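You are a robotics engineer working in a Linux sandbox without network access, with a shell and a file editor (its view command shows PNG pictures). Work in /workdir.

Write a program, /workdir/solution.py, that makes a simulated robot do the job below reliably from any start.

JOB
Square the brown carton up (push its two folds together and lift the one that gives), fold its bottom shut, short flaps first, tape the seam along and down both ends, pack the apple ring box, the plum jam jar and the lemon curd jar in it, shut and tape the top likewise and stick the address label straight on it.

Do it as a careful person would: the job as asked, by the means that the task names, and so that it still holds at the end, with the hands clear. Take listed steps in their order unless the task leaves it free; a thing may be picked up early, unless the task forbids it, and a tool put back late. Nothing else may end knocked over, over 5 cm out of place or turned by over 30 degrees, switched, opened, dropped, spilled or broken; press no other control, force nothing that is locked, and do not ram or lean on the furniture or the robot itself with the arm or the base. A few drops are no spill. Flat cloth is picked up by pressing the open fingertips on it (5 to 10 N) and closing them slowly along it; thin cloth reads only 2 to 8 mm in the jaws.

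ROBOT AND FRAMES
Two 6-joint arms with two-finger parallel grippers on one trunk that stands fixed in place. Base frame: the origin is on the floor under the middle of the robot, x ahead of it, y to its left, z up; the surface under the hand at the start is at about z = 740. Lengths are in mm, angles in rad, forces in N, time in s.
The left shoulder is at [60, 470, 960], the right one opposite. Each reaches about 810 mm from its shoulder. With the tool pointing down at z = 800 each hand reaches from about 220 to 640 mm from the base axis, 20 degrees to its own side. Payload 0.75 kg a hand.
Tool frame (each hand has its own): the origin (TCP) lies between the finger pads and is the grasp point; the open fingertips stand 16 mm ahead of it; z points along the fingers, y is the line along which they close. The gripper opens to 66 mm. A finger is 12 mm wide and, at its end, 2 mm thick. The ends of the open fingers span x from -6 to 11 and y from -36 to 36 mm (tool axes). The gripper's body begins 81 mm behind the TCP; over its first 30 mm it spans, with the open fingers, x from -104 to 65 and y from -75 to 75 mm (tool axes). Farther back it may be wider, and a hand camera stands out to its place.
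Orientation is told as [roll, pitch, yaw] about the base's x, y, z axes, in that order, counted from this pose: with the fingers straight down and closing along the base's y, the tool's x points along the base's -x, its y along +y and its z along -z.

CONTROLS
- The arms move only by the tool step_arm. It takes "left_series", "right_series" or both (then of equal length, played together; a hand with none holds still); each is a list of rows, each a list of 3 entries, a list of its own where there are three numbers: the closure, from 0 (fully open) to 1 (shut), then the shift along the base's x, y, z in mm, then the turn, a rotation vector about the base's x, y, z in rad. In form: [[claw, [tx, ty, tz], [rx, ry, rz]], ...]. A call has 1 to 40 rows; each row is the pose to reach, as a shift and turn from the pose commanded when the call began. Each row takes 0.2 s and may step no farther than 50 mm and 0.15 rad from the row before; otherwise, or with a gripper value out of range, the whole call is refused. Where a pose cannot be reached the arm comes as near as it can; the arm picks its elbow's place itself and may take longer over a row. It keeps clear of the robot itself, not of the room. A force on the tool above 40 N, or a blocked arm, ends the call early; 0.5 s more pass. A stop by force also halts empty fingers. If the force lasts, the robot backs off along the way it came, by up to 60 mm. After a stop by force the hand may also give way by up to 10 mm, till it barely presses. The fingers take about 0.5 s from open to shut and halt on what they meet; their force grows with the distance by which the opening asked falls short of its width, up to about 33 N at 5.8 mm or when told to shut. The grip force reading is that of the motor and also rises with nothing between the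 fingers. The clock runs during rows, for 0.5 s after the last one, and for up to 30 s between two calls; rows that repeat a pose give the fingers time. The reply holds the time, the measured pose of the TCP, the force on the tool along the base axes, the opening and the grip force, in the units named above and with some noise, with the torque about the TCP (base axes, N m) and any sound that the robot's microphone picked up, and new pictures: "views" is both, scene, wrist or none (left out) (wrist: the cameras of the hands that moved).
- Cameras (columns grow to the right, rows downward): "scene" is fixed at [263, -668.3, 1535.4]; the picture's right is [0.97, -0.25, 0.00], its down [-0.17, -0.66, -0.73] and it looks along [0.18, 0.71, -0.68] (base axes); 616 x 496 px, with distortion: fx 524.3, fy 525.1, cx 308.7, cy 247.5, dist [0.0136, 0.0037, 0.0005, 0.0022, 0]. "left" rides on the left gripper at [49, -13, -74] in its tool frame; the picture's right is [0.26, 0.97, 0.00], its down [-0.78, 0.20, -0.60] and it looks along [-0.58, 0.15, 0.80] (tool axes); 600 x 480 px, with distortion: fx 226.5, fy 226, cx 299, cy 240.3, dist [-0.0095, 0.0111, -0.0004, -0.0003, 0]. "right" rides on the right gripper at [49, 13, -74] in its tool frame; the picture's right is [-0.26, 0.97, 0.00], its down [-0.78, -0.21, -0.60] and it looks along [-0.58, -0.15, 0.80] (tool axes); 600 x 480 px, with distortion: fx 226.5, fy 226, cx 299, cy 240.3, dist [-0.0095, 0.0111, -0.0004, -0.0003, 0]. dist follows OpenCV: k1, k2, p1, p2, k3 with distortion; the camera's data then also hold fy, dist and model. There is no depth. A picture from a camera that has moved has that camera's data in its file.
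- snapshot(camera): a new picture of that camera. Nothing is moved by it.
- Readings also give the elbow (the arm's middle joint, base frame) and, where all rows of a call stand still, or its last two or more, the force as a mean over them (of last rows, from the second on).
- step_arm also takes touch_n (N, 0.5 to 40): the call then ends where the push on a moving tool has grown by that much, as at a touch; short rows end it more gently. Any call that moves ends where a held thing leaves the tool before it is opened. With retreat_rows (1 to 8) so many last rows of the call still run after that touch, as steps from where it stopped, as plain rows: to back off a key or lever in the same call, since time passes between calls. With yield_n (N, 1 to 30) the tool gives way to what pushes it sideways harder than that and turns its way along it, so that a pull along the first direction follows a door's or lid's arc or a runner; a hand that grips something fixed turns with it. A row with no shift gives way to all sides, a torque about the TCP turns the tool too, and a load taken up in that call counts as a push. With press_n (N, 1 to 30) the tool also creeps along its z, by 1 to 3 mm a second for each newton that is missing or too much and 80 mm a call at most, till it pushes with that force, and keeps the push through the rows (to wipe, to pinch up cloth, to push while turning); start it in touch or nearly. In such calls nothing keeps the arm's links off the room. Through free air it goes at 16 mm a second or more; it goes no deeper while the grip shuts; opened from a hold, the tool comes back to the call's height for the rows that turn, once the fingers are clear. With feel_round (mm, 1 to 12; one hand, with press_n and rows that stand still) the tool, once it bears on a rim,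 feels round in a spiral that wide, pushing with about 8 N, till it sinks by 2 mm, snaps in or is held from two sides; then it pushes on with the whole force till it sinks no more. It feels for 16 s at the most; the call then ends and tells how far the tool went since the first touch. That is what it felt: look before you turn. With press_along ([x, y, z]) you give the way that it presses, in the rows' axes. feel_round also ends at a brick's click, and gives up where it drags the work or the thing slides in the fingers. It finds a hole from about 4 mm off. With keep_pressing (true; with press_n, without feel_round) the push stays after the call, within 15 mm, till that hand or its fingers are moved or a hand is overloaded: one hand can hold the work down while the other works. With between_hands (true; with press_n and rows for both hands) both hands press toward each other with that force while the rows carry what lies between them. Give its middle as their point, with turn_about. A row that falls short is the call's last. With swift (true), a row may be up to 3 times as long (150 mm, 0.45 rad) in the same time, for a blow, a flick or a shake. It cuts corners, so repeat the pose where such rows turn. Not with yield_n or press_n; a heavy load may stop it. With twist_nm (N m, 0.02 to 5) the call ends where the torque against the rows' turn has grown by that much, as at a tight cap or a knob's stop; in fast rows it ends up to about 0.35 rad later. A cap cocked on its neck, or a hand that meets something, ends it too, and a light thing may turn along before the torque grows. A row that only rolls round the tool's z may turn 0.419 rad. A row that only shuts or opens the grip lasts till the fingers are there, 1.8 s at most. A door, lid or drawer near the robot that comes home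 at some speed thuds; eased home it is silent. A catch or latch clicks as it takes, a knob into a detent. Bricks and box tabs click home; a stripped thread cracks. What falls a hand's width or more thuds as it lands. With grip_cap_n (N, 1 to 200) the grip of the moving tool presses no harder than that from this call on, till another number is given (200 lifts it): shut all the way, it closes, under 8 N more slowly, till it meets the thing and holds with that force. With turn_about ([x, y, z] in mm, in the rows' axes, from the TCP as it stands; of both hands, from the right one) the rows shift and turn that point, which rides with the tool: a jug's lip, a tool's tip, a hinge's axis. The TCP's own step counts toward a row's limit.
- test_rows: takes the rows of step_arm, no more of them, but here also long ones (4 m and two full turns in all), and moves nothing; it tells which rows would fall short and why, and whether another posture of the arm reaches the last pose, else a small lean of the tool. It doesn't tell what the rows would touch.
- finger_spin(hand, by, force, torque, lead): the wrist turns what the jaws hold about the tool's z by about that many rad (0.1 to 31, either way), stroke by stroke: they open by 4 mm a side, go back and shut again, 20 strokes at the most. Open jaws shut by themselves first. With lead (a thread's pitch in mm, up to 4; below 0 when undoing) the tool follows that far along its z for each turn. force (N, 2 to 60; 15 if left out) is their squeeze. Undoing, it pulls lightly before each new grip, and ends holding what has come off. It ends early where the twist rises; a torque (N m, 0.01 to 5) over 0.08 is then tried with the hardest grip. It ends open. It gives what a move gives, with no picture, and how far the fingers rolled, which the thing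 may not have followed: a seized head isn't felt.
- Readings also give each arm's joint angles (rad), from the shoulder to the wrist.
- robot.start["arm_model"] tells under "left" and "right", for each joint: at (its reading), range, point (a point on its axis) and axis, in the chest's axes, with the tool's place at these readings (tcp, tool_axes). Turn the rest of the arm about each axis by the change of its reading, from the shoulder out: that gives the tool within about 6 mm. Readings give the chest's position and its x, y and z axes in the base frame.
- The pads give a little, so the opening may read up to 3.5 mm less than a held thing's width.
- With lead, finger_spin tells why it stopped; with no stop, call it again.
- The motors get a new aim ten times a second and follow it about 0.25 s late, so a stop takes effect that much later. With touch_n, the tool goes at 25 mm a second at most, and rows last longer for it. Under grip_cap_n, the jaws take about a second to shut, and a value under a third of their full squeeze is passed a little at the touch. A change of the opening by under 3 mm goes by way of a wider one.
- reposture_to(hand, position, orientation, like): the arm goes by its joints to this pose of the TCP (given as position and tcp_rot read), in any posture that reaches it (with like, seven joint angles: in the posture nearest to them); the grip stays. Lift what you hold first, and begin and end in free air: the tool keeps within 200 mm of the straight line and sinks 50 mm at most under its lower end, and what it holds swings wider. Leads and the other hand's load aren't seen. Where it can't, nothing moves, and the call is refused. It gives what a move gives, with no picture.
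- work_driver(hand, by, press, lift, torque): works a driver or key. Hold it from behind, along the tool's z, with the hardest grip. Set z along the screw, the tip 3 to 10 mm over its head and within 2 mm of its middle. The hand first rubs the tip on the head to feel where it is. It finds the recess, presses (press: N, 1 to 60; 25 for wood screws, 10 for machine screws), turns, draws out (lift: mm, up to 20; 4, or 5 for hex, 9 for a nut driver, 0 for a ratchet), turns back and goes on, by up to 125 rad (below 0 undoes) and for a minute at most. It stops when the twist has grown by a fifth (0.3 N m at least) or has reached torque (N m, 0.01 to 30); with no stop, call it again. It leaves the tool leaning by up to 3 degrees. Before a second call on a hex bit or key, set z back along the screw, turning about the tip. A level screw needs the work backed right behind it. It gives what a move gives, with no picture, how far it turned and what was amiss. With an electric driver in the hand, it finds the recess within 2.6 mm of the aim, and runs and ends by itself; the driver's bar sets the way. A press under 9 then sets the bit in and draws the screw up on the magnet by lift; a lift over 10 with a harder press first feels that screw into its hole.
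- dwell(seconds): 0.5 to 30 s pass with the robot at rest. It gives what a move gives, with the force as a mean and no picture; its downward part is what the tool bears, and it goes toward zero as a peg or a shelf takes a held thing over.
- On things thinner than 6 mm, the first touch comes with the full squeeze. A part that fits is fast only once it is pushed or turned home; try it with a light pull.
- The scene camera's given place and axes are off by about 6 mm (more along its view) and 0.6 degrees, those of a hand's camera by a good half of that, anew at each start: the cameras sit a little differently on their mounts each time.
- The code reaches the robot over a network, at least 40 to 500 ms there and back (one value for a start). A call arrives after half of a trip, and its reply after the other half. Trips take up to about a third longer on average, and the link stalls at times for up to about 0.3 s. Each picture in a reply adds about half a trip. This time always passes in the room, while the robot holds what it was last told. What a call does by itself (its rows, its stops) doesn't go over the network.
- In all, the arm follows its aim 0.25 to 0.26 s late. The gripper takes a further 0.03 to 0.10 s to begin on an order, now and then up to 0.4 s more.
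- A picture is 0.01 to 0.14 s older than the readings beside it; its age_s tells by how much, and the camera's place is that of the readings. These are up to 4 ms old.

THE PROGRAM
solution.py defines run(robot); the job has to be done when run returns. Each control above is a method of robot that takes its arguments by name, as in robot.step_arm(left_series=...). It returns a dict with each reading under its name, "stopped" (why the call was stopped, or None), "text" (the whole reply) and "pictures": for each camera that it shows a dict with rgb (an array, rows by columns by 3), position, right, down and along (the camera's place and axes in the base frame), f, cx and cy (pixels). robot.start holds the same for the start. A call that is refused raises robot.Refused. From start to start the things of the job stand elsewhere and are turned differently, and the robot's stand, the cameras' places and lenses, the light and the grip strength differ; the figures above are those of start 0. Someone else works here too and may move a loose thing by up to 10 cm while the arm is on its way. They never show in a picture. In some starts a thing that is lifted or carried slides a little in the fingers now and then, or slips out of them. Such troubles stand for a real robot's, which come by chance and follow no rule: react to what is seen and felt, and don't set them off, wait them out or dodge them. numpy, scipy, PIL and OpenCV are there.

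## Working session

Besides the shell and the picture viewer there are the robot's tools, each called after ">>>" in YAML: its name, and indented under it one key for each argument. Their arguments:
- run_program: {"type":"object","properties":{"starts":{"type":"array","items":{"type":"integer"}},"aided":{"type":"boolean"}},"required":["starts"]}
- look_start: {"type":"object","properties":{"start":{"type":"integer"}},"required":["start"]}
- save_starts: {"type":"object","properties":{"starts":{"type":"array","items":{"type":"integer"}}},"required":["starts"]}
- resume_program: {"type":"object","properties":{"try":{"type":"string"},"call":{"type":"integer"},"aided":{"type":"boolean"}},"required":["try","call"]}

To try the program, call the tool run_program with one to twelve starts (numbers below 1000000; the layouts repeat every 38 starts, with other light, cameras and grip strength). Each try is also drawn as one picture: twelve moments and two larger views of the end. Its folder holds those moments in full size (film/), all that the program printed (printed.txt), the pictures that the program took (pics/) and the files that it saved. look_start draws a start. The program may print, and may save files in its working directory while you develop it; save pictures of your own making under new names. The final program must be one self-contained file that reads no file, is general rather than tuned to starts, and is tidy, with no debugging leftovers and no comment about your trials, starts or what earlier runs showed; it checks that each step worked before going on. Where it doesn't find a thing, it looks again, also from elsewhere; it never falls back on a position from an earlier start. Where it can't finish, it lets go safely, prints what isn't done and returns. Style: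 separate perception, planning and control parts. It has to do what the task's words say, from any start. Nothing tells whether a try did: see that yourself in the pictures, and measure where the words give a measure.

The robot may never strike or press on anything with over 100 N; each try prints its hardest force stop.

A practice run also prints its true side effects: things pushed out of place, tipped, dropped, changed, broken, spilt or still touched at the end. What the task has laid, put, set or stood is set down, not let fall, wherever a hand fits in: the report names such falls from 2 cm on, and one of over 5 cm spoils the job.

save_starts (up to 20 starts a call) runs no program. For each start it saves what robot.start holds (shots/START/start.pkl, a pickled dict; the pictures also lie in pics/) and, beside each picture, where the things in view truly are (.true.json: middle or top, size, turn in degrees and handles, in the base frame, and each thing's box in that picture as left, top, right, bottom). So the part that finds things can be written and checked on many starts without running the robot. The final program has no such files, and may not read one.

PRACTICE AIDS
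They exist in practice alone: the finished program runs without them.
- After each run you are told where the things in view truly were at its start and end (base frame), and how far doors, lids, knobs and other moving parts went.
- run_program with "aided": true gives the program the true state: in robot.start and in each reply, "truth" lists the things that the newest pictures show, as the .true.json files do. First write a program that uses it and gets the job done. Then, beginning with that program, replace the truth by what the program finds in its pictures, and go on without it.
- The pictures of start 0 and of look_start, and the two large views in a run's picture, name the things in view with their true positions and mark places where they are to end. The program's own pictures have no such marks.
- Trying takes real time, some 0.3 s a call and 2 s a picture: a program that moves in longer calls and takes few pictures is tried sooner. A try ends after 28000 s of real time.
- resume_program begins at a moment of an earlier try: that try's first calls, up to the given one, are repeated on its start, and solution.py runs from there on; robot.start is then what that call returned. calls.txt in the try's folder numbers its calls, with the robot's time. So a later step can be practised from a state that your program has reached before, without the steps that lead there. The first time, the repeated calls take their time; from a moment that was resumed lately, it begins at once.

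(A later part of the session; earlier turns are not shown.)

```bash
cd /workdir; cat src/0_geometry.py src/1_view.py
```

```text
"""Erect a carton, tape its bottom, pack it, tape its top and label it.

Parts: geometry, perception (what is where), planning (poses and routes),
control (talking to the robot) and the job's steps.  Lengths are in mm,
forces in N and angles in degrees, except joint angles, which are in rad.
"""
import itertools
from collections import namedtuple

import cv2
import numpy as np
from scipy.ndimage import map_coordinates
from scipy.optimize import least_squares
from scipy.spatial.transform import Rotation


class Trouble(Exception):
    """A step did not work."""


class Unreachable(Trouble):
    """The arm cannot get there."""


class Stopped(Trouble):
    """The robot ended a move early."""


# =============================================================================
# Geometry
# =============================================================================

LEFT, RIGHT = HANDS = ("left", "right")
X, Y, Z = np.eye(3)
ZERO = np.zeros(3)
FLAT = X + Y
DOWN = np.diag([-1.0, 1.0, -1.0])
FINGERTIP = np.array([2.75, 0.0, 16.0])    # middle of the fingers' ends, tool frame
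TABLE, MAT = 740.0, 742.0

Pose = namedtuple("Pose", "p R")
Box = namedtuple("Box", "centre half R")


def vec(*numbers):
    return np.array(numbers, float)


def unit(v):
    return np.asarray(v, float) / np.linalg.norm(v)


def unit_rows(v):
    return v / (np.linalg.norm(v, axis=-1, keepdims=True) + 1e-9)


def norm(v):
    return float(np.linalg.norm(v))


def sin(degrees):
    return np.sin(np.radians(degrees))


def cos(degrees):
    return np.cos(np.radians(degrees))


def spin(vector):
    """Matrix of a rotation vector."""
    return cv2.Rodrigues(np.asarray(vector, float).reshape(3, 1).copy())[0]


def spin_of(R):
    """Rotation vector of a matrix."""
    return Rotation.from_matrix(R).as_rotvec()


def turn(axis, degrees):
    return spin(axis * np.radians(degrees))


def heading(degrees):
    return vec(cos(degrees), sin(degrees), 0)


def azimuth(v):
    return float(np.degrees(np.arctan2(v[1], v[0])))


def wrapped(degrees, period=360):
    return (degrees + period / 2) % period - period / 2


def level(p, z):
    """The point at height z above or below p."""
    return vec(p[0], p[1], z)


def lean(toward, tilt):
    """Tool axes with the fingers down, tilted toward a heading and closing across it."""
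    z, y = toward * sin(tilt) - Z * cos(tilt), np.cross(Z, toward)
    return np.column_stack([np.cross(y, z), y, z])


def tip(p, R):
    """Pose that puts the end of the tool's axis at p."""
    return Pose(p - R[:, 2] * FINGERTIP[2], R)


def moved(pose, shift):
    return Pose(pose.p + shift, pose.R)


def between(a, b, share):
    return Pose(a.p + (b.p - a.p) * share, spin(spin_of(b.R @ a.R.T) * share) @ a.R)


def box(centre, size, yaw=0):
    return Box(np.asarray(centre, float), vec(*size) / 2, turn(Z, yaw))


def slab(x0, x1, y0, y1, top):
    return box(vec(x0 + x1, y0 + y1, top) / 2, (x1 - x0, y1 - y0, top))


def about(axis, angle):
    """Rotation about y (axis 1) or z (axis 2), for one angle or an array of them."""
    i, j = (0, 1) if axis == 2 else (2, 0)
    R = np.zeros(np.shape(angle) + (3, 3))
    R[..., axis, axis] = 1
    R[..., i, i] = R[..., j, j] = np.cos(angle)
    R[..., j, i] = np.sin(angle)
    R[..., i, j] = -R[..., j, i]
    return R


class Chain:
    """Kinematics of one arm: joint readings to the tool's pose and back."""

    LOW = vec(-3.054, -1.815, 0.035, -3.054, -1.833, -3.054)
    HIGH = vec(3.054, 1.222, 3.107, 3.054, 2.199, 3.054)
    UPPER_ARM, FOREARM, HAND = vec(60, 0, 300), 300.0, 200.0

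    def __init__(self, hand, offsets=np.zeros(6), shift=ZERO):
        self.sign = -1 if hand == LEFT else 1
        self.offsets = offsets
        self.shoulder = vec(60, -470 * self.sign, 960) + shift

    def links(self, q):
        """Elbow, wrist, tool centre and tool axes, for one posture or an array of them."""
        q = np.moveaxis(q + self.offsets, -1, 0)
        upper = about(2, self.sign * q[0]) @ about(1, q[1])
        fore = upper @ about(1, q[2])
        R = fore @ about(2, self.sign * q[3]) @ about(1, q[4]) @ about(2, self.sign * q[5])
        elbow = self.shoulder + upper @ self.UPPER_ARM
        wrist = elbow + fore[..., 2] * self.FOREARM
        return elbow, wrist, wrist + R[..., 2] * self.HAND, R

    def pose(self, q):
        return Pose(*self.links(q)[2:])

    def solve(self, pose, flipped):
        """Joint readings for a pose with the wrist bent one way or the other, or None."""
        w = pose.p - pose.R[:, 2] * self.HAND - self.shoulder
        upper, crook = norm(self.UPPER_ARM), np.arctan2(self.UPPER_ARM[0], self.UPPER_ARM[2])
        cosine = (w @ w - upper ** 2 - self.FOREARM ** 2) / (2 * upper * self.FOREARM)
        if abs(cosine) > 1:
            return None
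        bend, waist = np.arccos(cosine), np.arctan2(w[1], w[0])
        shoulder = (np.arctan2(np.hypot(w[0], w[1]), w[2]) - crook
                    - np.arctan2(self.FOREARM * np.sin(bend), upper + self.FOREARM * cosine))
        M = (about(2, waist) @ about(1, shoulder + bend + crook)).T @ pose.R
        roll, twist = np.arctan2(M[1, 2], M[0, 2]), np.arctan2(M[2, 1], -M[2, 0])
        pitch = np.arccos(np.clip(M[2, 2], -1, 1))
        if flipped:
            roll, pitch, twist = roll + np.pi, -pitch, twist + np.pi
        q = vec(self.sign * waist, shoulder, bend + crook, self.sign * roll, pitch, self.sign * twist)
        return wrapped(q - self.offsets, 2 * np.pi)

    def nearest(self, pose, near):
        found = [q for q in (self.solve(pose, False), self.solve(pose, True)) if q is not None]
        return min(found, key=lambda q: np.abs(q - near).sum(), default=None)

    def room(self, q):
        """How far a posture is from the nearest joint limit."""
        return -1.0 if q is None else float(min((q - self.LOW).min(), (self.HIGH - q).min()))

    def balls(self, q, hand_balls):
        """Middles and radii of balls that cover the arm and its hand."""
        elbow, wrist, p, R = self.links(np.atleast_2d(q))
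        k = np.linspace(0, 1, 7)[:, None]
        middles = np.concatenate([self.shoulder + k[3:6] * (elbow - self.shoulder)[:, None],
                                  elbow[:, None] + k * (wrist - elbow)[:, None],
                                  p[:, None] + hand_balls[:, :3] @ R.transpose(0, 2, 1)], axis=1)
        return middles, np.r_[np.full(10, 38.0), hand_balls[:, 3]]


def gripper_balls(hand, gap):
    """Balls (x, y, z, radius; tool frame) that cover a gripper and its cameras."""
    half = gap / 2
    balls = [(0, 0, -180, 30), (0, 0, -140, 30), (0, 0, -100, 30), (-80, 0, -120, 33),
             (-45, 0, -118, 20), (52, -13 if hand == LEFT else 13, -79, 19)]
    for s in (1, -1):
        balls += [(0, 58 * s, -93, 25), (0, 30 * s, -93, 25), (0, (half + 10) * s, -55, 26),
                  (1, (half + 7) * s, -27, 18), (2, (half + 4) * s, -6, 11),
                  (2.7, (half + 1) * s, 10, 6.5)]
    return np.array(balls, float)


def distances(points, thing):
    """Signed distances of points from a box."""
    out = np.abs((points - thing.centre) @ thing.R) - thing.half
    return np.linalg.norm(np.maximum(out, 0), axis=-1) + np.minimum(out.max(axis=-1), 0)


# =============================================================================
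# Perception: pictures and calibration
# =============================================================================

def sample(image, uv):
    return map_coordinates(image, [uv[..., 1], uv[..., 0]], order=1, mode="nearest")


class View:
    """A picture, the camera that took it and the balls that cover the arms."""

    def __init__(self, name, picture, blockers, arm=None):
        self.name, self.rgb, self.blockers = name, np.asarray(picture["rgb"]), blockers
        self.K = np.array([[picture["f"], 0, picture["cx"]],
                           [0, picture.get("fy", picture["f"]), picture["cy"]], [0, 0, 1]])
        self.distortion = np.array(picture.get("dist", np.zeros(5)), float)
        u, _, vt = np.linalg.svd(np.column_stack([picture[k] for k in ("right", "down", "along")]))
        self.p, self.R = self.given = Pose(np.array(picture["position"], float), u @ vt)
        if arm:
            p, R = arm.read_pose
            self.q, self.given = arm.q, Pose((self.p - p) @ R, R.T @ self.R)

    def corrected(self, errors):
        """Place the camera, given the errors of its mount and, before them, of its arm."""
        p, R = self.given.p + errors[-6:-3], spin(errors[-3:]) @ self.given.R
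        if self.name in HANDS:
            self.tool = Chain(self.name, errors[:6], errors[6:9]).pose(self.q)
            p, R = self.tool.p + self.tool.R @ p, self.tool.R @ R
        self.p, self.R = p, R
        return self

    def project(self, points):
        local = (points - self.p) @ self.R
        depth = np.maximum(local[..., 2], 1e-3)
        x, y = local[..., 0] / depth, local[..., 1] / depth
        r2 = np.minimum(x * x + y * y, 4)
        k1, k2, p1, p2, k3 = self.distortion
        gain = 1 + r2 * (k1 + r2 * (k2 + r2 * k3))
        u = x * gain + 2 * p1 * x * y + p2 * (r2 + 2 * x * x)
        v = y * gain + 2 * p2 * x * y + p1 * (r2 + 2 * y * y)
        return np.stack([self.K[0, 0] * u + self.K[0, 2], self.K[1, 1] * v + self.K[1, 2]], axis=-1)

    def rays(self, uv):
        """Directions of pixels in the camera's own axes."""
        xy = cv2.undistortPoints(np.array(uv, float).reshape(-1, 1, 2), self.K, self.distortion)[:, 0]
        return np.column_stack([xy, np.ones(len(xy))])

    def on_plane(self, rays, z):
        d = rays @ self.R.T
        return self.p + d * ((z - self.p[2]) / np.minimum(d[:, 2], -1e-3))[:, None]

    def inside(self, uv, border=2):
        return ((uv > border) & (uv < np.array(self.rgb.shape[1::-1]) - 1 - border)).all(axis=-1)

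    def greenness(self):
        rgb = self.rgb.astype(np.float32)
        return (rgb[..., 1] - rgb[..., 0]) / (rgb.sum(axis=2) + 10)

    def sees(self, points, panels=()):
        """Which points are in the picture and hidden neither by an arm nor by a panel."""
        sight = points - self.p
        far = np.linalg.norm(sight, axis=-1)
        sight = sight / far[..., None]
        seen = self.inside(self.project(points)) & (far * (sight @ self.R[:, 2]) > 20)
        for *middle, radius in self.blockers:
            to_ball = middle - self.p
            if norm(to_ball) > radius:
                along = sight @ to_ball
                seen &= (along < 0) | (along > far) | (to_ball @ to_ball - along ** 2 > radius ** 2)
        for corner, side, other in panels:
            normal = np.cross(side, other)
            along = (corner - self.p) @ normal / (sight @ normal + 1e-9)
            at = (self.p - corner + sight * along[..., None]) @ np.linalg.pinv([side, other])
            seen &= (along < 0) | (along > far - 7) | (np.abs(at - 0.5) > 0.49).any(axis=-1)
        return seen

    def profiles(self, points, tangents, offsets):
        """Pixels of points on edges, the edges' normals and the colours along these."""
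        uv = self.project(points)
        along = self.project(points + tangents) - uv
        along /= np.linalg.norm(along, axis=1, keepdims=True) + 1e-9
        across = along[:, ::-1] * (1, -1)
        outward = self.project(points + np.cross(tangents, Z)) - uv
        across[(outward * across).sum(axis=1) < 0] *= -1
        grid = uv[:, None] + offsets[:, None] * across[:, None]
        image = self.rgb.astype(np.float32)
        colours = sum(cv2.remap(image, np.float32(grid + k * along[:, None]), None, cv2.INTER_LINEAR)
                      for k in (-1.5, 0, 1.5)) / 3
        seen = self.inside(grid).all(axis=1) & ((points - self.p) @ self.R[:, 2] > 25)
        return uv, across, colours, seen


def dotted(a, b, spacing=8):
    """Points along a line, each with the line's direction."""
    a, b = np.asarray(a, float), np.asarray(b, float)
    count = max(2, int(norm(b - a) / spacing + 0.01))
    points = a + (np.arange(count)[:, None] + 0.5) / count * (b - a)
    return np.hstack([points, np.tile(unit(b - a), (count, 1))])


def placed(lines, p, R):
    return np.hstack([p + lines[:, :3] @ R.T, lines[:, 3:] @ R.T])


def peaks(scores, offsets):
    """Place and height of each row's highest score; no height where that is at an end."""
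    best = scores.argmax(axis=1)
    i, row = np.clip(best, 1, scores.shape[1] - 2), np.arange(len(scores))
    before, at, after = scores[row, i - 1], scores[row, i], scores[row, i + 1]
    shift = np.clip(0.5 * (before - after) / np.minimum(before - 2 * at + after, -1e-6), -0.6, 0.6)
    return offsets[i] + shift * (offsets[1] - offsets[0]), np.where(best == i, at, 0)


MAT_HALF = vec(170, 210)
MAT_CORNERS = [vec(170 * a, 210 * b, MAT - 1) for a, b in ((-1, -1), (1, -1), (1, 1), (-1, 1))]
MAT_BORDER = np.vstack([dotted(MAT_CORNERS[i - 1], MAT_CORNERS[i]) for i in range(4)])
MAT_LINES = np.vstack([MAT_BORDER]
                      + [dotted((-153, y, MAT), (153, y, MAT)) for y in range(-175, 176, 50)]
                      + [dotted((x, -193, MAT), (x, 193, MAT)) for x in range(-150, 151, 50)])
FINGER_LINES = np.vstack([dotted((a[0], a[1] * side, 16), (b[0], b[1] * side, 16), 1.2) for side in (1, -1)
                          for a, b in (((1, 33), (7.5, 33)), ((8.5, 35.5), (6.8, 42)))])
ARM_DOUBT = np.r_[np.radians([1, 0.6, 0.6, 2.5, 2.5, 2.5]), [3] * 3, [2.5] * 3, np.radians([0.35] * 3)]
SCENE_DOUBT = np.r_[[6] * 3, np.radians([0.6] * 3)]


def green_outline(view):
    """Rays to where green ends on a lighter ground, and the base axis that each edge faces."""
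    green = cv2.GaussianBlur(view.greenness(), (0, 0), 1.5)
    mask = cv2.morphologyEx(np.uint8(green > 0.05), cv2.MORPH_OPEN, np.ones((4, 4)))
    uv = np.argwhere(mask > cv2.erode(mask, np.ones((3, 3))))[::3, ::-1].astype(float)
    uv = np.vstack([uv, [[0.0, 0.0]]])
    out = -np.stack([sample(g, uv) for g in np.gradient(green)[::-1]], axis=1)
    out *= 3 / (np.linalg.norm(out, axis=1, keepdims=True) + 1e-9)
    light = view.rgb.mean(axis=2)
    rays = view.rays(uv)
    points = view.on_plane(rays, MAT)
    along = (view.on_plane(view.rays(uv + out[:, ::-1] * (1, -1)), MAT) - points)[:, :2]
    facing = along[:, ::-1] * (1, -1) / (np.linalg.norm(along, axis=1, keepdims=True) + 1e-9)
    facing *= np.sign(((view.on_plane(view.rays(uv + out), MAT) - points)[:, :2] * facing)
                      .sum(axis=1, keepdims=True))
    good = (view.inside(uv, 5) & (sample(green, uv - out) > 0.09) & (sample(green, uv + out) < -0.02)
            & (sample(light, uv + out) > sample(light, uv - out)) & (np.abs(facing).max(axis=1) > 0.95))
    return rays[good], np.round(facing[good])


def rough_mat(views):
    """Middle of the green mat, which lies square to the table."""
    green, votes, faces = [], [], []
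    for view in views:
        uv = np.argwhere(view.greenness()[::4, ::4] > 0.1)[:, ::-1] * 4
        rays, facing = green_outline(view)
        if len(uv) and len(rays):
            green.append(view.on_plane(view.rays(uv), MAT)[:, :2])
            votes.append(view.on_plane(rays, MAT)[:, :2] - facing * MAT_HALF)
            faces.append(facing)
    if sum(map(len, votes)) < 40:
        return None
    green, votes, faces = np.vstack(green), np.vstack(votes), np.vstack(faces)
    trials, middle = np.arange(-600, 800, 4.0)[:, None], np.zeros(3)
    for axis in (0, 1):
        covered = (np.abs(green[:, axis] - trials) < MAT_HALF[axis] + 10).mean(axis=1)
        agreed = np.exp(-((votes[faces[:, axis] != 0, axis] - trials) / 12) ** 2).sum(axis=1)
        middle[axis] = trials[np.argmax(covered + 0.3 * agreed / (agreed.max() + 1)), 0]
    return middle


def mat_marks(view, middle, reach):
    """Where the mat's border and grid show: model points, their pixels and their normals."""
    offsets = np.arange(-reach - 3, reach + 3.1, 0.5)
    uv, across, colours, seen = view.profiles(MAT_LINES[:, :3] + middle, MAT_LINES[:, 3:], offsets)
    green = (colours[..., 1] - colours[..., 0]) / (colours.sum(axis=2) + 10)
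    light = np.log(colours.mean(axis=2) + 5)
    red = colours[..., 0] / (colours[..., 0].mean(axis=1, keepdims=True) + 5)
    border = (red[:, 8:-4] - red[:, 4:-8]) / 0.25 * ((green[:, :-12] > 0.07) & (green[:, 12:] < 0))
    line = ((light[:, 6:-6] - np.maximum(light[:, 2:-10], light[:, 10:-2])) / 0.05
            * ((green[:, :-12] > 0.07) & (green[:, 12:] > 0.07)))
    is_border = np.arange(len(uv))[:, None] < len(MAT_BORDER)
    shift, height = peaks(np.where(is_border, border, line), offsets[6:-6])
    good = seen & (height > 1)
    return MAT_LINES[good, :3], (uv + shift[:, None] * across)[good], across[good]


def finger_marks(view):
    """Where the ends of the open fingers show: tool points, their pixels and their normals."""
    if view.name not in HANDS:
        return np.zeros((0, 3)), np.zeros((0, 2)), np.zeros((0, 2))
    lines = placed(FINGER_LINES, *view.tool)
    offsets = np.arange(-11, 11.1, 0.5)
    uv, across, colours, seen = view.profiles(lines[:, :3], lines[:, 3:], offsets)
    light = colours.mean(axis=2)
    step = np.abs(light[:, 4:] - light[:, :-4]) * (light.min(axis=1, keepdims=True) < 70)
    shift, height = peaks(step, offsets[2:-2])
    good = seen & (height > 25)
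    return FINGER_LINES[good, :3], (uv + shift[:, None] * across)[good], across[good]


def softened(miss):
    """Misses, in units of their noise, with less weight for the wide ones."""
    return 0.3 * miss / np.sqrt(np.sqrt(1 + miss ** 2) * (1 + np.abs(miss) / 4))


def calibrate(views, middle):
    """Fit the errors of arms and cameras, and the mat's place, to pictures of the mat.

    Returns the errors by camera, the mat's middle and each picture's count of fitting marks.
    """
    parts = {"scene": slice(2, 8), LEFT: slice(8, 23), RIGHT: slice(23, 38)}
    doubt = np.r_[40, 40, SCENE_DOUBT, ARM_DOUBT, ARM_DOUBT]

    def place(x):
        for view in views:
            view.corrected((x * doubt)[parts[view.name]])
        return middle + np.r_[x[:2] * doubt[:2], 0]

    def improve(x, misses, noise):
        def cost(x):
            centre = place(x)
            miss = np.concatenate([misses(i, view, centre) for i, view in enumerate(views)]) / noise
            return np.r_[softened(miss), x]
        return least_squares(cost, x, max_nfev=8).x

    def off_outline(i, view, centre):
        rays, facing = outlines[i]
        return ((view.on_plane(rays, MAT) - centre)[:, :2] * facing - np.abs(facing) * MAT_HALF).sum(axis=1)

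    def off_marks(i, view, centre):
        points, uv, across = marks[i]
        return ((view.project(points + centre) - uv) * across).sum(axis=1)

    def off_marks_and_fingers(i, view, centre):
        points, uv, across = fingers[i]
        off = (view.project(view.tool.p + points @ view.tool.R.T) - uv) * across if len(uv) else uv
        return np.r_[off_marks(i, view, centre), 0.4 * off.sum(axis=1)]

    x = np.zeros(len(doubt))
    centre = place(x)
    found = [green_outline(view) for view in views]
    for gate in (90, 25, 8):
        outlines = found
        near = [np.abs(off_outline(i, view, centre)) < gate for i, view in enumerate(views)]
        outlines = [(rays[k], facing[k]) for (rays, facing), k in zip(found, near)]
        x = improve(x, off_outline, gate / 6)
        centre = place(x)
    for reach in (4, 2):
        marks = [mat_marks(view, centre, reach) for view in views]
        fingers = [finger_marks(view) for view in views]
        x = improve(x, off_marks_and_fingers, reach / 8)
        centre = place(x)
    counts = [int((np.abs(off_marks(i, view, centre)) < 0.5).sum()) for i, view in enumerate(views)]
    return {name: (x * doubt)[part] for name, part in parts.items()}, centre, counts
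```

```bash
cd /workdir; cat src/2_things.py
```

```text
# =============================================================================
# Perception: things
# =============================================================================

Fit = namedtuple("Fit", "x share count")    # with the share and the count of edge points found
Kind = namedtuple("Kind", "size top yaws patches lines")


def outline(*corners, spacing=6):
    return np.vstack([dotted(corners[i - 1], corners[i], spacing) for i in range(len(corners))])


def rectangle(x0, x1, y0, y1, z, spacing=6):
    return outline((x0, y0, z), (x1, y0, z), (x1, y1, z), (x0, y1, z), spacing=spacing)


def circle(x, y, z, radius, spacing=4):
    angles = np.linspace(0, 360, int(2 * np.pi * radius / spacing), endpoint=False)
    return np.array([[*(vec(x, y, z) + radius * heading(a)), *heading(a + 90)] for a in angles])


def tints(view):
    """How well each pixel has each of the colours by which things are told apart."""
    def ramp(value, none, full):
        return np.clip((value - none) / (full - none), 0, 1)

    rgb = cv2.GaussianBlur(view.rgb, (3, 3), 0).astype(np.float32)
    light = rgb.sum(axis=2)
    r, g, b = np.moveaxis(rgb, 2, 0) / (light + 10)
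    light /= np.percentile(light[::8, ::8], 85)
    return {"green": ramp(g - r, 0.01, 0.06) * ramp(g - b, 0, 0.03),
            "purple": ramp(np.minimum(r, b) - g, 0.02, 0.08),
            "yellow": ramp(g - b, 0.17, 0.24) * ramp(r - g, 0.16, 0.11),
            "blue": ramp(b - r, 0.04, 0.12),
            "pale": ramp(light, 0.55, 0.8) * ramp(r - b, 0.15, 0.09),
            "dark": ramp(light, 0.6, 0.45) * ramp(r - b, 0.15, 0.09) * ramp(g - r, 0.09, 0.05)}


def jar(colour):
    return Kind((54, 54, 70), 810, [0], [(colour, 1.3, 0, 0, 34, 34), (colour, -0.8, 0, 0, 80, 80)],
                circle(0, 0, 810, 24.3, 3))


APPLES, JAM, CURD = GOODS = ("apple ring box", "plum jam jar", "lemon curd jar")
FLAT_CARTON, GUN, LABEL = "flat carton", "tape gun", "address label"
GUN_HEIGHT = 769.5
ROLLER = vec(139, -50.5, 0)    # the gun's axes: along the handle, away from the roller's side, across
GUN_LINES = np.vstack([circle(34, 10, 24.2, 53.6), circle(34, 10, 24.2, 36.2), circle(139, -50.5, 25.3, 12),
                       rectangle(-154.4, -26, -26.4, -5.6, 13.6, 4)])
KINDS = {    # patches: colour, weight, middle and size on the thing's top
    JAM: jar("purple"),
    CURD: jar("yellow"),
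    APPLES: Kind((115, 50, 62), 802, range(-90, 90, 6),
                 [("pale", 0.5, 0, 0, 98, 26), ("green", -0.3, 0, 0, 98, 26),
                  ("green", 0.3, 0, 21, 112, 7), ("green", 0.3, 0, -21, 112, 7)],
                 np.vstack([rectangle(-57, 57, -24.5, 24.5, 802), rectangle(-52, 52, -15.5, 15.5, 802)])),
    LABEL: Kind((114, 76, 75), 815, range(-66, 67, 6),
                [("pale", 0.5, 0, 0, 110, 72), ("dark", 0.2, 70, 0, 18, 100),
                 ("dark", 0.15, 26, 49, 100, 14), ("dark", 0.15, 26, -49, 100, 14)],
                rectangle(-57, 57, -38, 38, 815, 4)),
    GUN: Kind((307, 125, 58), 792, range(-180, 180, 6),
              [("blue", 0.5, 34, 10, 50, 50), ("blue", 0.5, -90, -16, 116, 16)],
              placed(GUN_LINES, Z * GUN_HEIGHT, np.eye(3))),
    FLAT_CARTON: Kind((370, 256, 13), 752, range(-138, -41, 3), [],
                      np.vstack([dotted((x0, y0 * side, z), (x1, y1 * side, z)) for side in (1, -1)
                                 for x0, y0, x1, y1, z in (
                                     (-187, 0, -187, 44, 751), (187, 0, 187, 48, 754),
                                     (-183, 50, -183, 124, 751), (183, 52, 183, 128, 755),
                                     (-183, 124, -28, 124, 753), (-22, 128, 183, 128, 755),
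                                     (-27.5, 50, -27.5, 124, 754), (-22.5, 52, -22.5, 128, 755))])),
}


def from_above(views, z, middle, half, grain):
    """The tints on a level square, as a mean over the views, and the points that they belong to."""
    steps = np.arange(-half, half + 1, grain)
    points = level(middle, z) + steps[:, None, None] * X + steps[None, :, None] * Y
    sums, weights = {}, 0
    for view in views:
        uv = np.float32(view.project(points))
        weight = view.sees(points) * (view.K[0, 0] / np.linalg.norm(points - view.p, axis=2)
                                      * np.clip(unit_rows(view.p - points)[..., 2], 0, 1) ** 2)
        weights = weights + weight
        for name, image in tints(view).items():
            sums[name] = sums.get(name, 0) + weight * cv2.remap(image, uv, None, cv2.INTER_LINEAR)
    return {name: total / (weights + 0.01) for name, total in sums.items()}, weights > 0, points


def best_match(layers, patches, yaws, points):
    """Place (x, y, yaw) and score of the best match of coloured patches to a view from above."""
    grain = points[1, 0, 0] - points[0, 0, 0]
    reach = max(np.hypot(abs(x) + length / 2, abs(y) + width / 2) for _, _, x, y, length, width in patches)
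    steps = np.arange(-int(reach / grain), int(reach / grain) + 1) * grain
    best = (None, -1)
    for yaw in yaws:
        u, v = (steps[:, None] * d[0] + steps[None, :] * d[1] for d in (heading(yaw), heading(yaw + 90)))
        score = 0
        for colour, weight, x, y, length, width in patches:
            kernel = (np.clip((length / 2 - abs(u - x)) / grain + 0.5, 0, 1)
                      * np.clip((width / 2 - abs(v - y)) / grain + 0.5, 0, 1))
            score = score + cv2.filter2D(layers[colour], -1, kernel * weight / kernel.sum(),
                                         borderType=cv2.BORDER_CONSTANT)
        at = np.unravel_index(score.argmax(), score.shape)
        best = max(best, (np.r_[points[at][:2], yaw], score[at]), key=lambda option: option[1])
    return best


def shades(rgb):
    """Colours on a scale on which a change of hue counts more than one of light."""
    logs = np.log(np.float32(rgb) + 12)
    light = logs.mean(axis=-1, keepdims=True)
    return 2 * logs - 1.3 * light


def slide(views, lines, panels, x, span, yaw_span):
    """The place (x, y, yaw) near x at which a model's edges lie best on the pictures' edges."""
    steps = np.linspace(-span, span, 21)
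    turns = np.linspace(-yaw_span, yaw_span, 11) if yaw_span else [0]
    shifts = (steps[:, None, None] * X + steps[None, :, None] * Y).reshape(-1, 1, 3)
    pivot, scores = level(x, 0), np.zeros((len(turns), len(shifts)))
    for view in views:
        shown = lines[view.sees(lines[:, :3], panels)]
        if len(shown) < 5:
            continue
        shown = shown[::1 + len(shown) // 200]
        along = view.project(shown[:, :3] + shown[:, 3:]) - view.project(shown[:, :3])
        slant = np.round(np.arctan2(along[:, 1], along[:, 0]) / np.radians(30)).astype(int) % 6
        image = cv2.GaussianBlur(shades(view.rgb), (0, 0), 1)
        dv, du = np.gradient(image, axis=(0, 1))
        blur = max(1, span / 14 * view.K[0, 0] / np.median(np.linalg.norm(shown[:, :3] - view.p, axis=1)))
        maps = []
        for a in range(0, 180, 30):
            edge = (np.linalg.norm(dv * cos(a) - du * sin(a), axis=2)
                    - np.linalg.norm(du * cos(a) + dv * sin(a), axis=2))
            edge = np.sqrt(np.clip(edge / 0.08, 0, 1))
            maps.append(np.pad(cv2.GaussianBlur(edge, (0, 0), blur)[1:-1, 1:-1], 1))
        for score, yaw in zip(scores, turns):
            uv = view.project(pivot + (shown[:, :3] - pivot) @ turn(Z, yaw).T + shifts)
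            uv = np.clip(np.round(uv), 0, np.array(view.rgb.shape[1::-1]) - 1).astype(int)
            score += np.array(maps)[slant, uv[..., 1], uv[..., 0]].sum(axis=1)
    i, j = np.unravel_index(scores.argmax(), scores.shape)
    return x + np.r_[shifts[j, 0, :2], turns[i], np.zeros(len(x) - 3)] if scores.any() else x


def edge_marks(view, lines, panels, reach):
    """Which of a model's edge points are in view and show as edges, with their pixels and normals."""
    offsets = np.arange(-reach - 1.5, reach + 1.6, 0.5)
    uv, across, colours, seen = view.profiles(lines[:, :3], lines[:, 3:], offsets)
    seen &= view.sees(lines[:, :3], panels)
    colours, offsets = shades(colours), offsets[2:-2]
    step = np.linalg.norm(colours[:, 4:] - colours[:, :-4], axis=2)
    shift, height = peaks(step * (1 - 0.3 * (offsets / offsets[-1]) ** 2), offsets)
    found = seen & (height > 0.06)
    return seen, found, (uv + shift[:, None] * across)[found], across[found]


def fit(views, model, start, doubt, reaches=(4, 2.5, 1.5)):
    """Fit a model, which gives edges and hiding panels for its parameters, to the pictures."""
    def misses(x):
        points = model(x)[0][:, :3]
        return np.concatenate([((view.project(points[found]) - uv) * across).sum(axis=1) / noise
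                               for view, noise, (_, found, uv, across) in zip(views, noises, marks)])

    x = start = np.asarray(start, float)
    noises = [0.5 + 0.5 * view.K[0, 0] / norm(model(x)[0][:, :3].mean(axis=0) - view.p) for view in views]
    for reach in reaches:
        marks = [edge_marks(view, *model(x), reach * noise) for view, noise in zip(views, noises)]
        x = start + doubt * least_squares(lambda d: np.r_[softened(misses(start + d * doubt) * 5 / reach), d],
                                          (x - start) / doubt, max_nfev=6).x
    count = int((np.abs(misses(x)) < 1).sum())
    return Fit(x, count / max(1, sum(seen.sum() for seen, *_ in marks)), count)


def find(views, name, middle, half, mat=None):
    """Place (x, y, yaw) of a thing that rests within half of a middle, or None."""
    def model(x):
        return placed(kind.lines, level(x, 0), turn(Z, x[2])), ()

    kind = KINDS[name]
    layers, seen, points = from_above(views, kind.top, middle, half + max(kind.size) / 2, 3 + half // 150)
    patches = kind.patches
    if name == FLAT_CARTON:
        on_mat = (np.abs(points - mat)[..., :2] < MAT_HALF - 8).all(axis=2)
        layers["cover"] = seen * (on_mat * (1 - layers["green"]) - layers["green"])
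        patches = [("cover", 1, 0, 0, 370, 254)]
    x, score = best_match(layers, patches, kind.yaws, points)
    if score < 0.45:
        return None
    x = slide(views, *model(x), x, 12, 5 * (len(kind.yaws) > 1))
    found = fit(views, model, x, vec(10, 10, 5))
    return found.x if found.share > 0.4 and found.count > 20 else None


class Carton(namedtuple("Carton", "x y yaw skew rolls bottom top")):
    """The opened carton after some quarter rolls: 0 lying, 1 bottom up, 2 lying, 3 upright.

    Each end's flaps are "open" (in line with the walls), "shut" or None (anywhere between).
    """

    LONG, SHORT, FLAP = 107.0, 81.5, 80.0    # from the middle to the walls; a flap's length

    @property
    def e(self):
        return heading(self.yaw)

    @property
    def n(self):
        return heading(self.yaw + 90)

    @property
    def middle(self):
        return vec(self.x, self.y, (850, 870.5, 850, 792)[self.rolls])

    @property
    def rim(self):
        """The middle between the creases of the upper long flaps."""
        return self.middle + Z * 48

    @property
    def solid(self):
        lines = self.model()[0]
        local = (lines[:, :3] - self.middle) @ turn(Z, self.yaw)
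        low, high = local.min(axis=0), local.max(axis=0)
        high[2] += self.FLAP * ((self.bottom if self.rolls == 1 else self.top) is None)
        return box(self.middle + turn(Z, self.yaw) @ (low + high) / 2, high - low + 4, self.yaw)

    def model(self):
        """Edges, and panels that hide edges."""
        long, short = (X, heading(90 + self.skew)) if self.rolls % 2 else (heading(self.skew), Y)
        lines, panels = [], []
        for (along, half, out, away, crease), side in itertools.product(
                ((long, self.LONG, short, self.SHORT, 48), (short, self.SHORT, long, self.LONG, 44)), (1, -1)):
            face, edge = out * side * (away + 1.5), along * (half - 4.3)
            corner = face + along * (half + 1) * side * np.sign(np.cross(along, out)[2])
            lines.append(dotted(corner - Z * 44, corner + Z * 44))
            ends = []
            for end, flaps in ((Z, self.bottom), (-Z, self.top)):
                ends.append(end * (crease + self.FLAP * (flaps == "open")))
                if flaps == "open":
                    lines += [dotted(face + edge * k + end * (crease + 3), face + edge * k + ends[-1])
                              for k in (1, -1)]
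                    lines.append(dotted(*(out * side * (away + 0.5) + edge * k + ends[-1] for k in (1, -1))))
                elif flaps == "shut":
                    lines.append(dotted(*(out * side * (away + 0.8) + edge * k + end * (crease + 2.3)
                                          for k in (1, -1))))
                    panels.append([end * crease - along * half, along * half * 2, out * side * away])
            panels.append([out * side * away - along * half + ends[1], along * half * 2, ends[0] - ends[1]])
        R = turn(Z, self.yaw) @ turn(Y, 90 * (self.rolls - 1))
        return (placed(np.vstack(lines), self.middle, R),
                np.array(panels) @ R.T + np.array([self.middle, ZERO, ZERO]))


def find_carton(views, carton, span):
    """The carton near where it is thought to be, and how well it fits the pictures."""
    def model(x):
        return Carton(*x, *carton[4:]).model()

    x = np.array(carton[:4], float)
    for reach in (span, span / 4) if span > 40 else (span,):
        x = slide(views, *model(x), x, reach, 3 + reach / 4)
    found = fit(views, model, x, vec(10, 10, 5, 6), (5, 4, 2.5, 1.5))
    return Carton(*found.x, *carton[4:]), found


def find_in_hand(view, lines, expected):
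    """Pose, in the tool frame, of a thing in the hand that took the picture, or None."""
    def pose(x):
        R = spin(np.radians(x[3:]))
        return Pose(R @ expected.p + x[:3], R @ expected.R)

    def model(x):
        return placed(placed(lines, *pose(x)), *view.tool), ()

    found = fit([view], model, np.zeros(6), vec(4, 1.5, 4, 3, 8, 3), (14, 8, 4, 2, 1.5))
    return pose(found.x) if found.share > 0.5 and found.count > 20 else None
```

```bash
cd /workdir; cat src/3_route.py src/4_plan.py
```

```text
# =============================================================================
# Planning: routes
# =============================================================================

REACH = vec(500, 450, 350, 200, 200, 110)    # mm of hand travel for a rad of each joint
STRAIGHT_WRIST = 0.22                        # nearer to a straight wrist, poses are shunned
PLATFORM = slab(-300, 195, -600, 600, 835)


class Space:
    """Clearance of one arm's postures from boxes and from the other arm."""

    def __init__(self, chain, hand_balls, boxes, other=None):
        self.chain, self.hand_balls, self.boxes, self.other = chain, hand_balls, boxes, other

    def among(self, boxes):
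        """The same arm among other boxes, with the other arm out of the way."""
        return Space(self.chain, self.hand_balls, boxes)

    def clearance(self, postures):
        middles, radii = self.chain.balls(postures, self.hand_balls)
        foot = box(level(self.chain.shoulder, 900), (170, 170, 210))
        clear = np.minimum((distances(middles[:, 7:], foot) - radii[7:]).min(axis=1),
                           (2.8 - np.atleast_2d(postures)[:, 2]) * 200)
        for thing in [PLATFORM] + self.boxes:
            clear = np.minimum(clear, (distances(middles, thing) - radii).min(axis=1))
        if self.other is not None:
            apart = np.linalg.norm(middles[:, :, None] - self.other[0], axis=3)
            clear = np.minimum(clear, (apart - radii[:, None] - self.other[1] - 10).min(axis=(1, 2)))
        return clear

    def bend_for(self, poses, margin, bends=(False, True)):
        """The first bend of the wrist (flipped or not) with which the poses can be followed, or None."""
        for flipped in bends:
            postures = trace(self.chain, poses, flipped)
            if postures is not None and self.clearance(postures).min() >= margin:
                return flipped
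        return None

    def route(self, start, end, margin, seed=0):
        """Postures to pass; the margin tapers off toward ends that have less."""
        at_ends = np.minimum(self.clearance(np.array([start, end])) - 1, margin)

        def free(a, b):
            line = np.linspace(a, b, 2 + int(length([a, b]) / 12))
            needed = [c + 0.12 * np.linalg.norm((line - q) * REACH, axis=1)
                      for c, q in zip(at_ends, (start, end))]
            return (self.clearance(line) >= np.minimum(margin, np.minimum(*needed))).all()

        if free(start, end):
            return [end]
        random = np.random.default_rng(seed)
        for spread in (50, 100, 160, 240, 300):
            shares = random.choice([0, 0, 0.25, 0.5, 0.75, 1, 1], (160, 1))
            vias = start + (end - start) * shares + random.normal(size=(160, 6)) * spread / REACH
            vias = [q for q, c in zip(vias, self.clearance(vias))
                    if c > margin and self.chain.room(q) > 0.15 and abs(q[4]) > STRAIGHT_WRIST
                    and (q[4] * start[4] > 0 or q[4] * end[4] > 0)]
            ways = [[start, a, b, end] for a, b in itertools.product(
                [q for q in vias if free(start, q)], [q for q in vias if free(q, end)])]
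            for way in sorted(ways, key=length)[:120]:
                if np.count_nonzero(np.diff(np.sign([q[4] for q in way]))) < 2 and free(*way[1:3]):
                    return way[2:] if way[1] is way[2] else way[1:]
        raise Unreachable("no free route")


def length(postures):
    return sum(norm((a - b) * REACH) for a, b in zip(postures, postures[1:]))


def trace(chain, poses, flipped, step=25):
    """Postures along straight lines through poses, or None if the arm cannot follow them."""
    line = poses[:1]
    for a, b in zip(poses, poses[1:]):
        count = 1 + int(max(norm(b.p - a.p), 150 * norm(spin_of(b.R @ a.R.T))) / step)
        line += [between(a, b, (i + 1) / count) for i in range(count)]
    postures = []
    for pose in line:
        q = chain.solve(pose, flipped)
        if (chain.room(q) < 0.05 or abs(q[4]) < STRAIGHT_WRIST
                or (postures and np.abs(q - postures[-1]).max() > 1)):
            return None
        postures.append(q)
    return np.array(postures)


# =============================================================================
# Planning: poses
# =============================================================================

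EYE = vec(49, 0, -74)    # a hand's camera, tool frame


def viewpoint(eye, target, roll):
    """Pose that shows the target in the half of the picture that the fingers leave free."""
    z = unit(target - eye)
    y = unit(np.cross(heading(roll), z))
    R = np.column_stack([np.cross(y, z), y, z]) @ turn(Y, 10)
    return Pose(eye - R @ EYE, R)


def viewpoints(space, target, distance, tilts, sides=range(0, 360, 30), flipped=False):
    """Reachable, free postures that look at a target from several sides: (posture, pose)."""
    found = []
    for tilt, side, roll in itertools.product(tilts, sides, range(0, 360, 30)):
        eye = target + distance * (heading(side) * sin(tilt) + Z * cos(tilt))
        pose = viewpoint(eye, target, roll)
        q = space.chain.solve(pose, flipped)
        if space.chain.room(q) > 0.12 and abs(q[4]) > 0.4:
            found.append((q, pose))
    clear = space.clearance(np.array([q for q, _ in found])) if found else []
    return [option for option, c in zip(found, clear) if c > 35]


def varied(options, start, count):
    """Some of the options (posture, pose) that differ the most, in a short order."""
    chosen = [min(options, key=lambda o: length([o[0], start]))]
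    while len(chosen) < count:
        chosen.append(max(options, key=lambda o: min(norm((o[0] - c[0]) * (3, 3, 3, 1.2, 1.5, 0.7))
                                                     for c in chosen)))
    return min(itertools.permutations(chosen), key=lambda way: length([start] + [q for q, _ in way]))


class Scene:
    """What is known of the table: the mat, the loose things' places (x, y, yaw) and the carton."""

    def __init__(self, mat):
        self.mat, self.places, self.carton = mat, {}, None

    @property
    def edge(self):
        """The table's near edge."""
        return self.mat[0] - 202

    @property
    def spot(self):
        """Where both hands can work on the carton."""
        return vec(max(395, self.edge + 85), -115, 0)

    @property
    def furniture(self):
        x, y, _ = self.mat
        leaflet = turn(Y, 36)
        return [slab(self.edge, 1000, -1200, y + 495, MAT), slab(self.edge, 1000, -1200, y - 430, 830),
                Box(vec(x + 205, y, TABLE) + leaflet @ vec(60, 0, 165), vec(60, 300, 165), leaflet)]

    def solids(self, *without):
        """Boxes round everything but the named things."""
        things = [solid(name, place) for name, place in self.places.items() if name not in without]
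        return self.furniture + things + ([self.carton.solid] if self.carton and "carton" not in without else [])


def solid(name, place):
    length, width, height = KINDS[name].size
    if name == LABEL:
        return box(level(place, 777.5) + heading(place[2]) * 14, (142, 120, 75), place[2])
    return box(level(place, TABLE + height / 2), (length, width, height), place[2])


def footprint(thing):
    """Points round and in the base of an upright box."""
    grid = [np.linspace(-half, half, 2 + int(half / 10)) for half in thing.half[:2]]
    return level(thing.centre, MAT + 5) + np.array(list(itertools.product(*grid, [0]))) @ thing.R.T


def apart(thing, others):
    return min((distances(footprint(thing), other).min() for other in others), default=999)


def at_folds(place, back, height):
    """Poses of the left and right hands behind the flat carton's folds."""
    middle, u = level(place, MAT + height), heading(place[2])
    return (tip(middle - u * (185 + back), lean(u, 14)), tip(middle + u * (185 + back), lean(-u, 40)))


def can_square(scene, spaces, place):
    """Whether the flat carton may lie there, with room for both hands at its folds."""
    flat = solid(FLAT_CARTON, place)
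    things = [solid(*item) for item in scene.places.items() if item[0] != FLAT_CARTON]
    if (footprint(flat)[:, 0].min() < 205 or place[0] < scene.edge + 80
            or apart(flat, things + scene.furniture[2:]) < 12):
        return False
    return all(spaces[hand].among(things + scene.furniture[1:]).bend_for([high, low], 4, [False]) is not None
               for hand, high, low in zip(HANDS, at_folds(place, 18, 40), at_folds(place, 0, 0)))


def squaring_place(scene, spaces):
    """The place nearest to the flat carton where it can be squared, with some to spare, or None."""
    now = scene.places[FLAT_CARTON]
    options = [vec(x, y, yaw) for x in range(340, 500, 15) for y in range(-290, -60, 10)
               for yaw in (now[2], -98, -90, -82)]
    for place in sorted(options, key=lambda p: norm((p - now) * (1, 1, 6))):
        if all(can_square(scene, spaces, place + d) for d in (ZERO, vec(8, -8, 0), vec(-8, 8, 0))):
            return place
    return None


def squeezing(crease, u, opened, rocked, tilts):
    """Poses at the folds, and the line between them, for a carton that rocks on a crease."""
    left = crease + 210 * (-u * cos(rocked) + Z * sin(rocked))
    right = crease + 160 * (u * cos(opened - rocked) + Z * sin(opened - rocked))
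    line = unit(right - left)
    return tip(left - line * 5, lean(u, tilts[0])), tip(right + line * 4 + Z, lean(-u, tilts[1])), line


def clamping(middle, yaw, roll, half_gap, tilt):
    """Poses of both hands at the long walls; at a roll of 0 the fingertips are side by side."""
    R = turn(Z, yaw) @ turn(Y, roll)
    return {hand: tip(middle + R[:, 1] * half_gap * side, R @ lean(-Y * side, tilt))
            for hand, side in zip(HANDS, (1, -1))}


def behind_flap(crease, inward, radius, angle):
    """Point just outside a flap that is folded inward by an angle."""
    return crease + radius * (Z * cos(angle) + inward * sin(angle)) - 4 * (inward * cos(angle) - Z * sin(angle))


def grasp(name, place, toward, tilt=24):
    """Pose that grips one of the goods by its top, leaning toward a heading; the box off its middle."""
    R = lean(heading(toward), tilt)
    top = level(place, KINDS[name].top) + heading(toward) * 22 * (name == APPLES)
    return Pose(top - Z * 8 - R[:, 0] * FINGERTIP[0], R)


def grasp_headings(scene, space, name, place, without=()):
    """Headings with which a hand can take a thing up or set it down, the most reachable first."""
    def crowding(toward):
        postures = trace(space.chain, [moved(grasp(name, place, toward), Z * z) for z in (0, 70)], False)
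        if postures is None:
            return None
        clear = space.clearance(postures).min()
        spare = min(space.chain.room(q) for q in postures)
        return None if clear < 5 else -min(clear, 25) - 100 * min(spare, 0.3) + 5 * abs(postures[0, 5])

    space = space.among(scene.solids(name, *without))
    headings = place[2] + vec(0, 180) if name == APPLES else range(-180, 180, 20)
    scores = {toward: crowding(toward) for toward in headings}
    return sorted((toward for toward in scores if scores[toward] is not None), key=scores.get)


def in_the_way(scene, name, place):
    """Whether a thing there would hinder the work on the carton."""
    x, y, _ = scene.spot
    return apart(solid(name, place), [slab(x - 150, x + 215, -900, y + 103, 900)]) < 0


def free_places(scene, name):
    """Places on the table for one of the goods, out of the way and with room round them."""
    others = scene.solids(name)[2:]
    xs, ys = np.arange(max(scene.edge + 45, 260), 640, 20), np.arange(20, scene.mat[1] + 455, 20)
    for place in itertools.product(xs, ys, range(-90, 90, 30) if name == APPLES else [0]):
        thing = solid(name, place)
        corners = footprint(thing)
        on_mat = (np.abs(corners - scene.mat)[:, :2] < MAT_HALF).all(axis=1)
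        if (corners[:, 0].min() > scene.edge + 12 and corners[:, 1].max() < scene.mat[1] + 483
                and on_mat.all() == on_mat.any() and not in_the_way(scene, name, place)
                and apart(thing, others) > 22):
            yield vec(*place)


def in_carton(carton, name, end, side, inward, height):
    """Pose over a thing's place in the carton, tilted so that the hand passes the flaps."""
    tilt = turn(carton.n, -11 * end)
    R = tilt @ lean(carton.n * side, 24)
    resting = 749 + (KINDS[name].size[2] - 8) * cos(11) + 26 * sin(11)
    return Pose(level(carton.middle, resting + height) + carton.e * (34 - inward) * end + carton.n * 35 * side
                - R[:, 0] * FINGERTIP[0], R)


GUN_GRIP = Pose(vec(-41, -16, -6), lean(X, 45) @ turn(Z, 180))    # the tool in the gun's frame


def compose(a, b):
    return Pose(a.p + a.R @ b.p, a.R @ b.R)


def inverse(a):
    return Pose(-a.p @ a.R, a.R.T)


def lying_gun(place):
    return Pose(level(place, GUN_HEIGHT), turn(Z, place[2]))


def gun_axes(carton, slant):
    """The gun's axes for taping toward the robot, with the handle slanted from the upright."""
    along = turn(carton.n, slant) @ -Z
    return np.column_stack([along, np.cross(-carton.n, along), -carton.n])


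def label_grip(free_end, u, pitch, aside):
    """Pose that pinches the free end of a label that points along u; the hand comes from aside."""
    flat = turn(Z, aside) @ lean(u, 90) @ turn(Z, -90)
    return tip(free_end, turn(np.cross(Z, u), pitch) @ flat)
```

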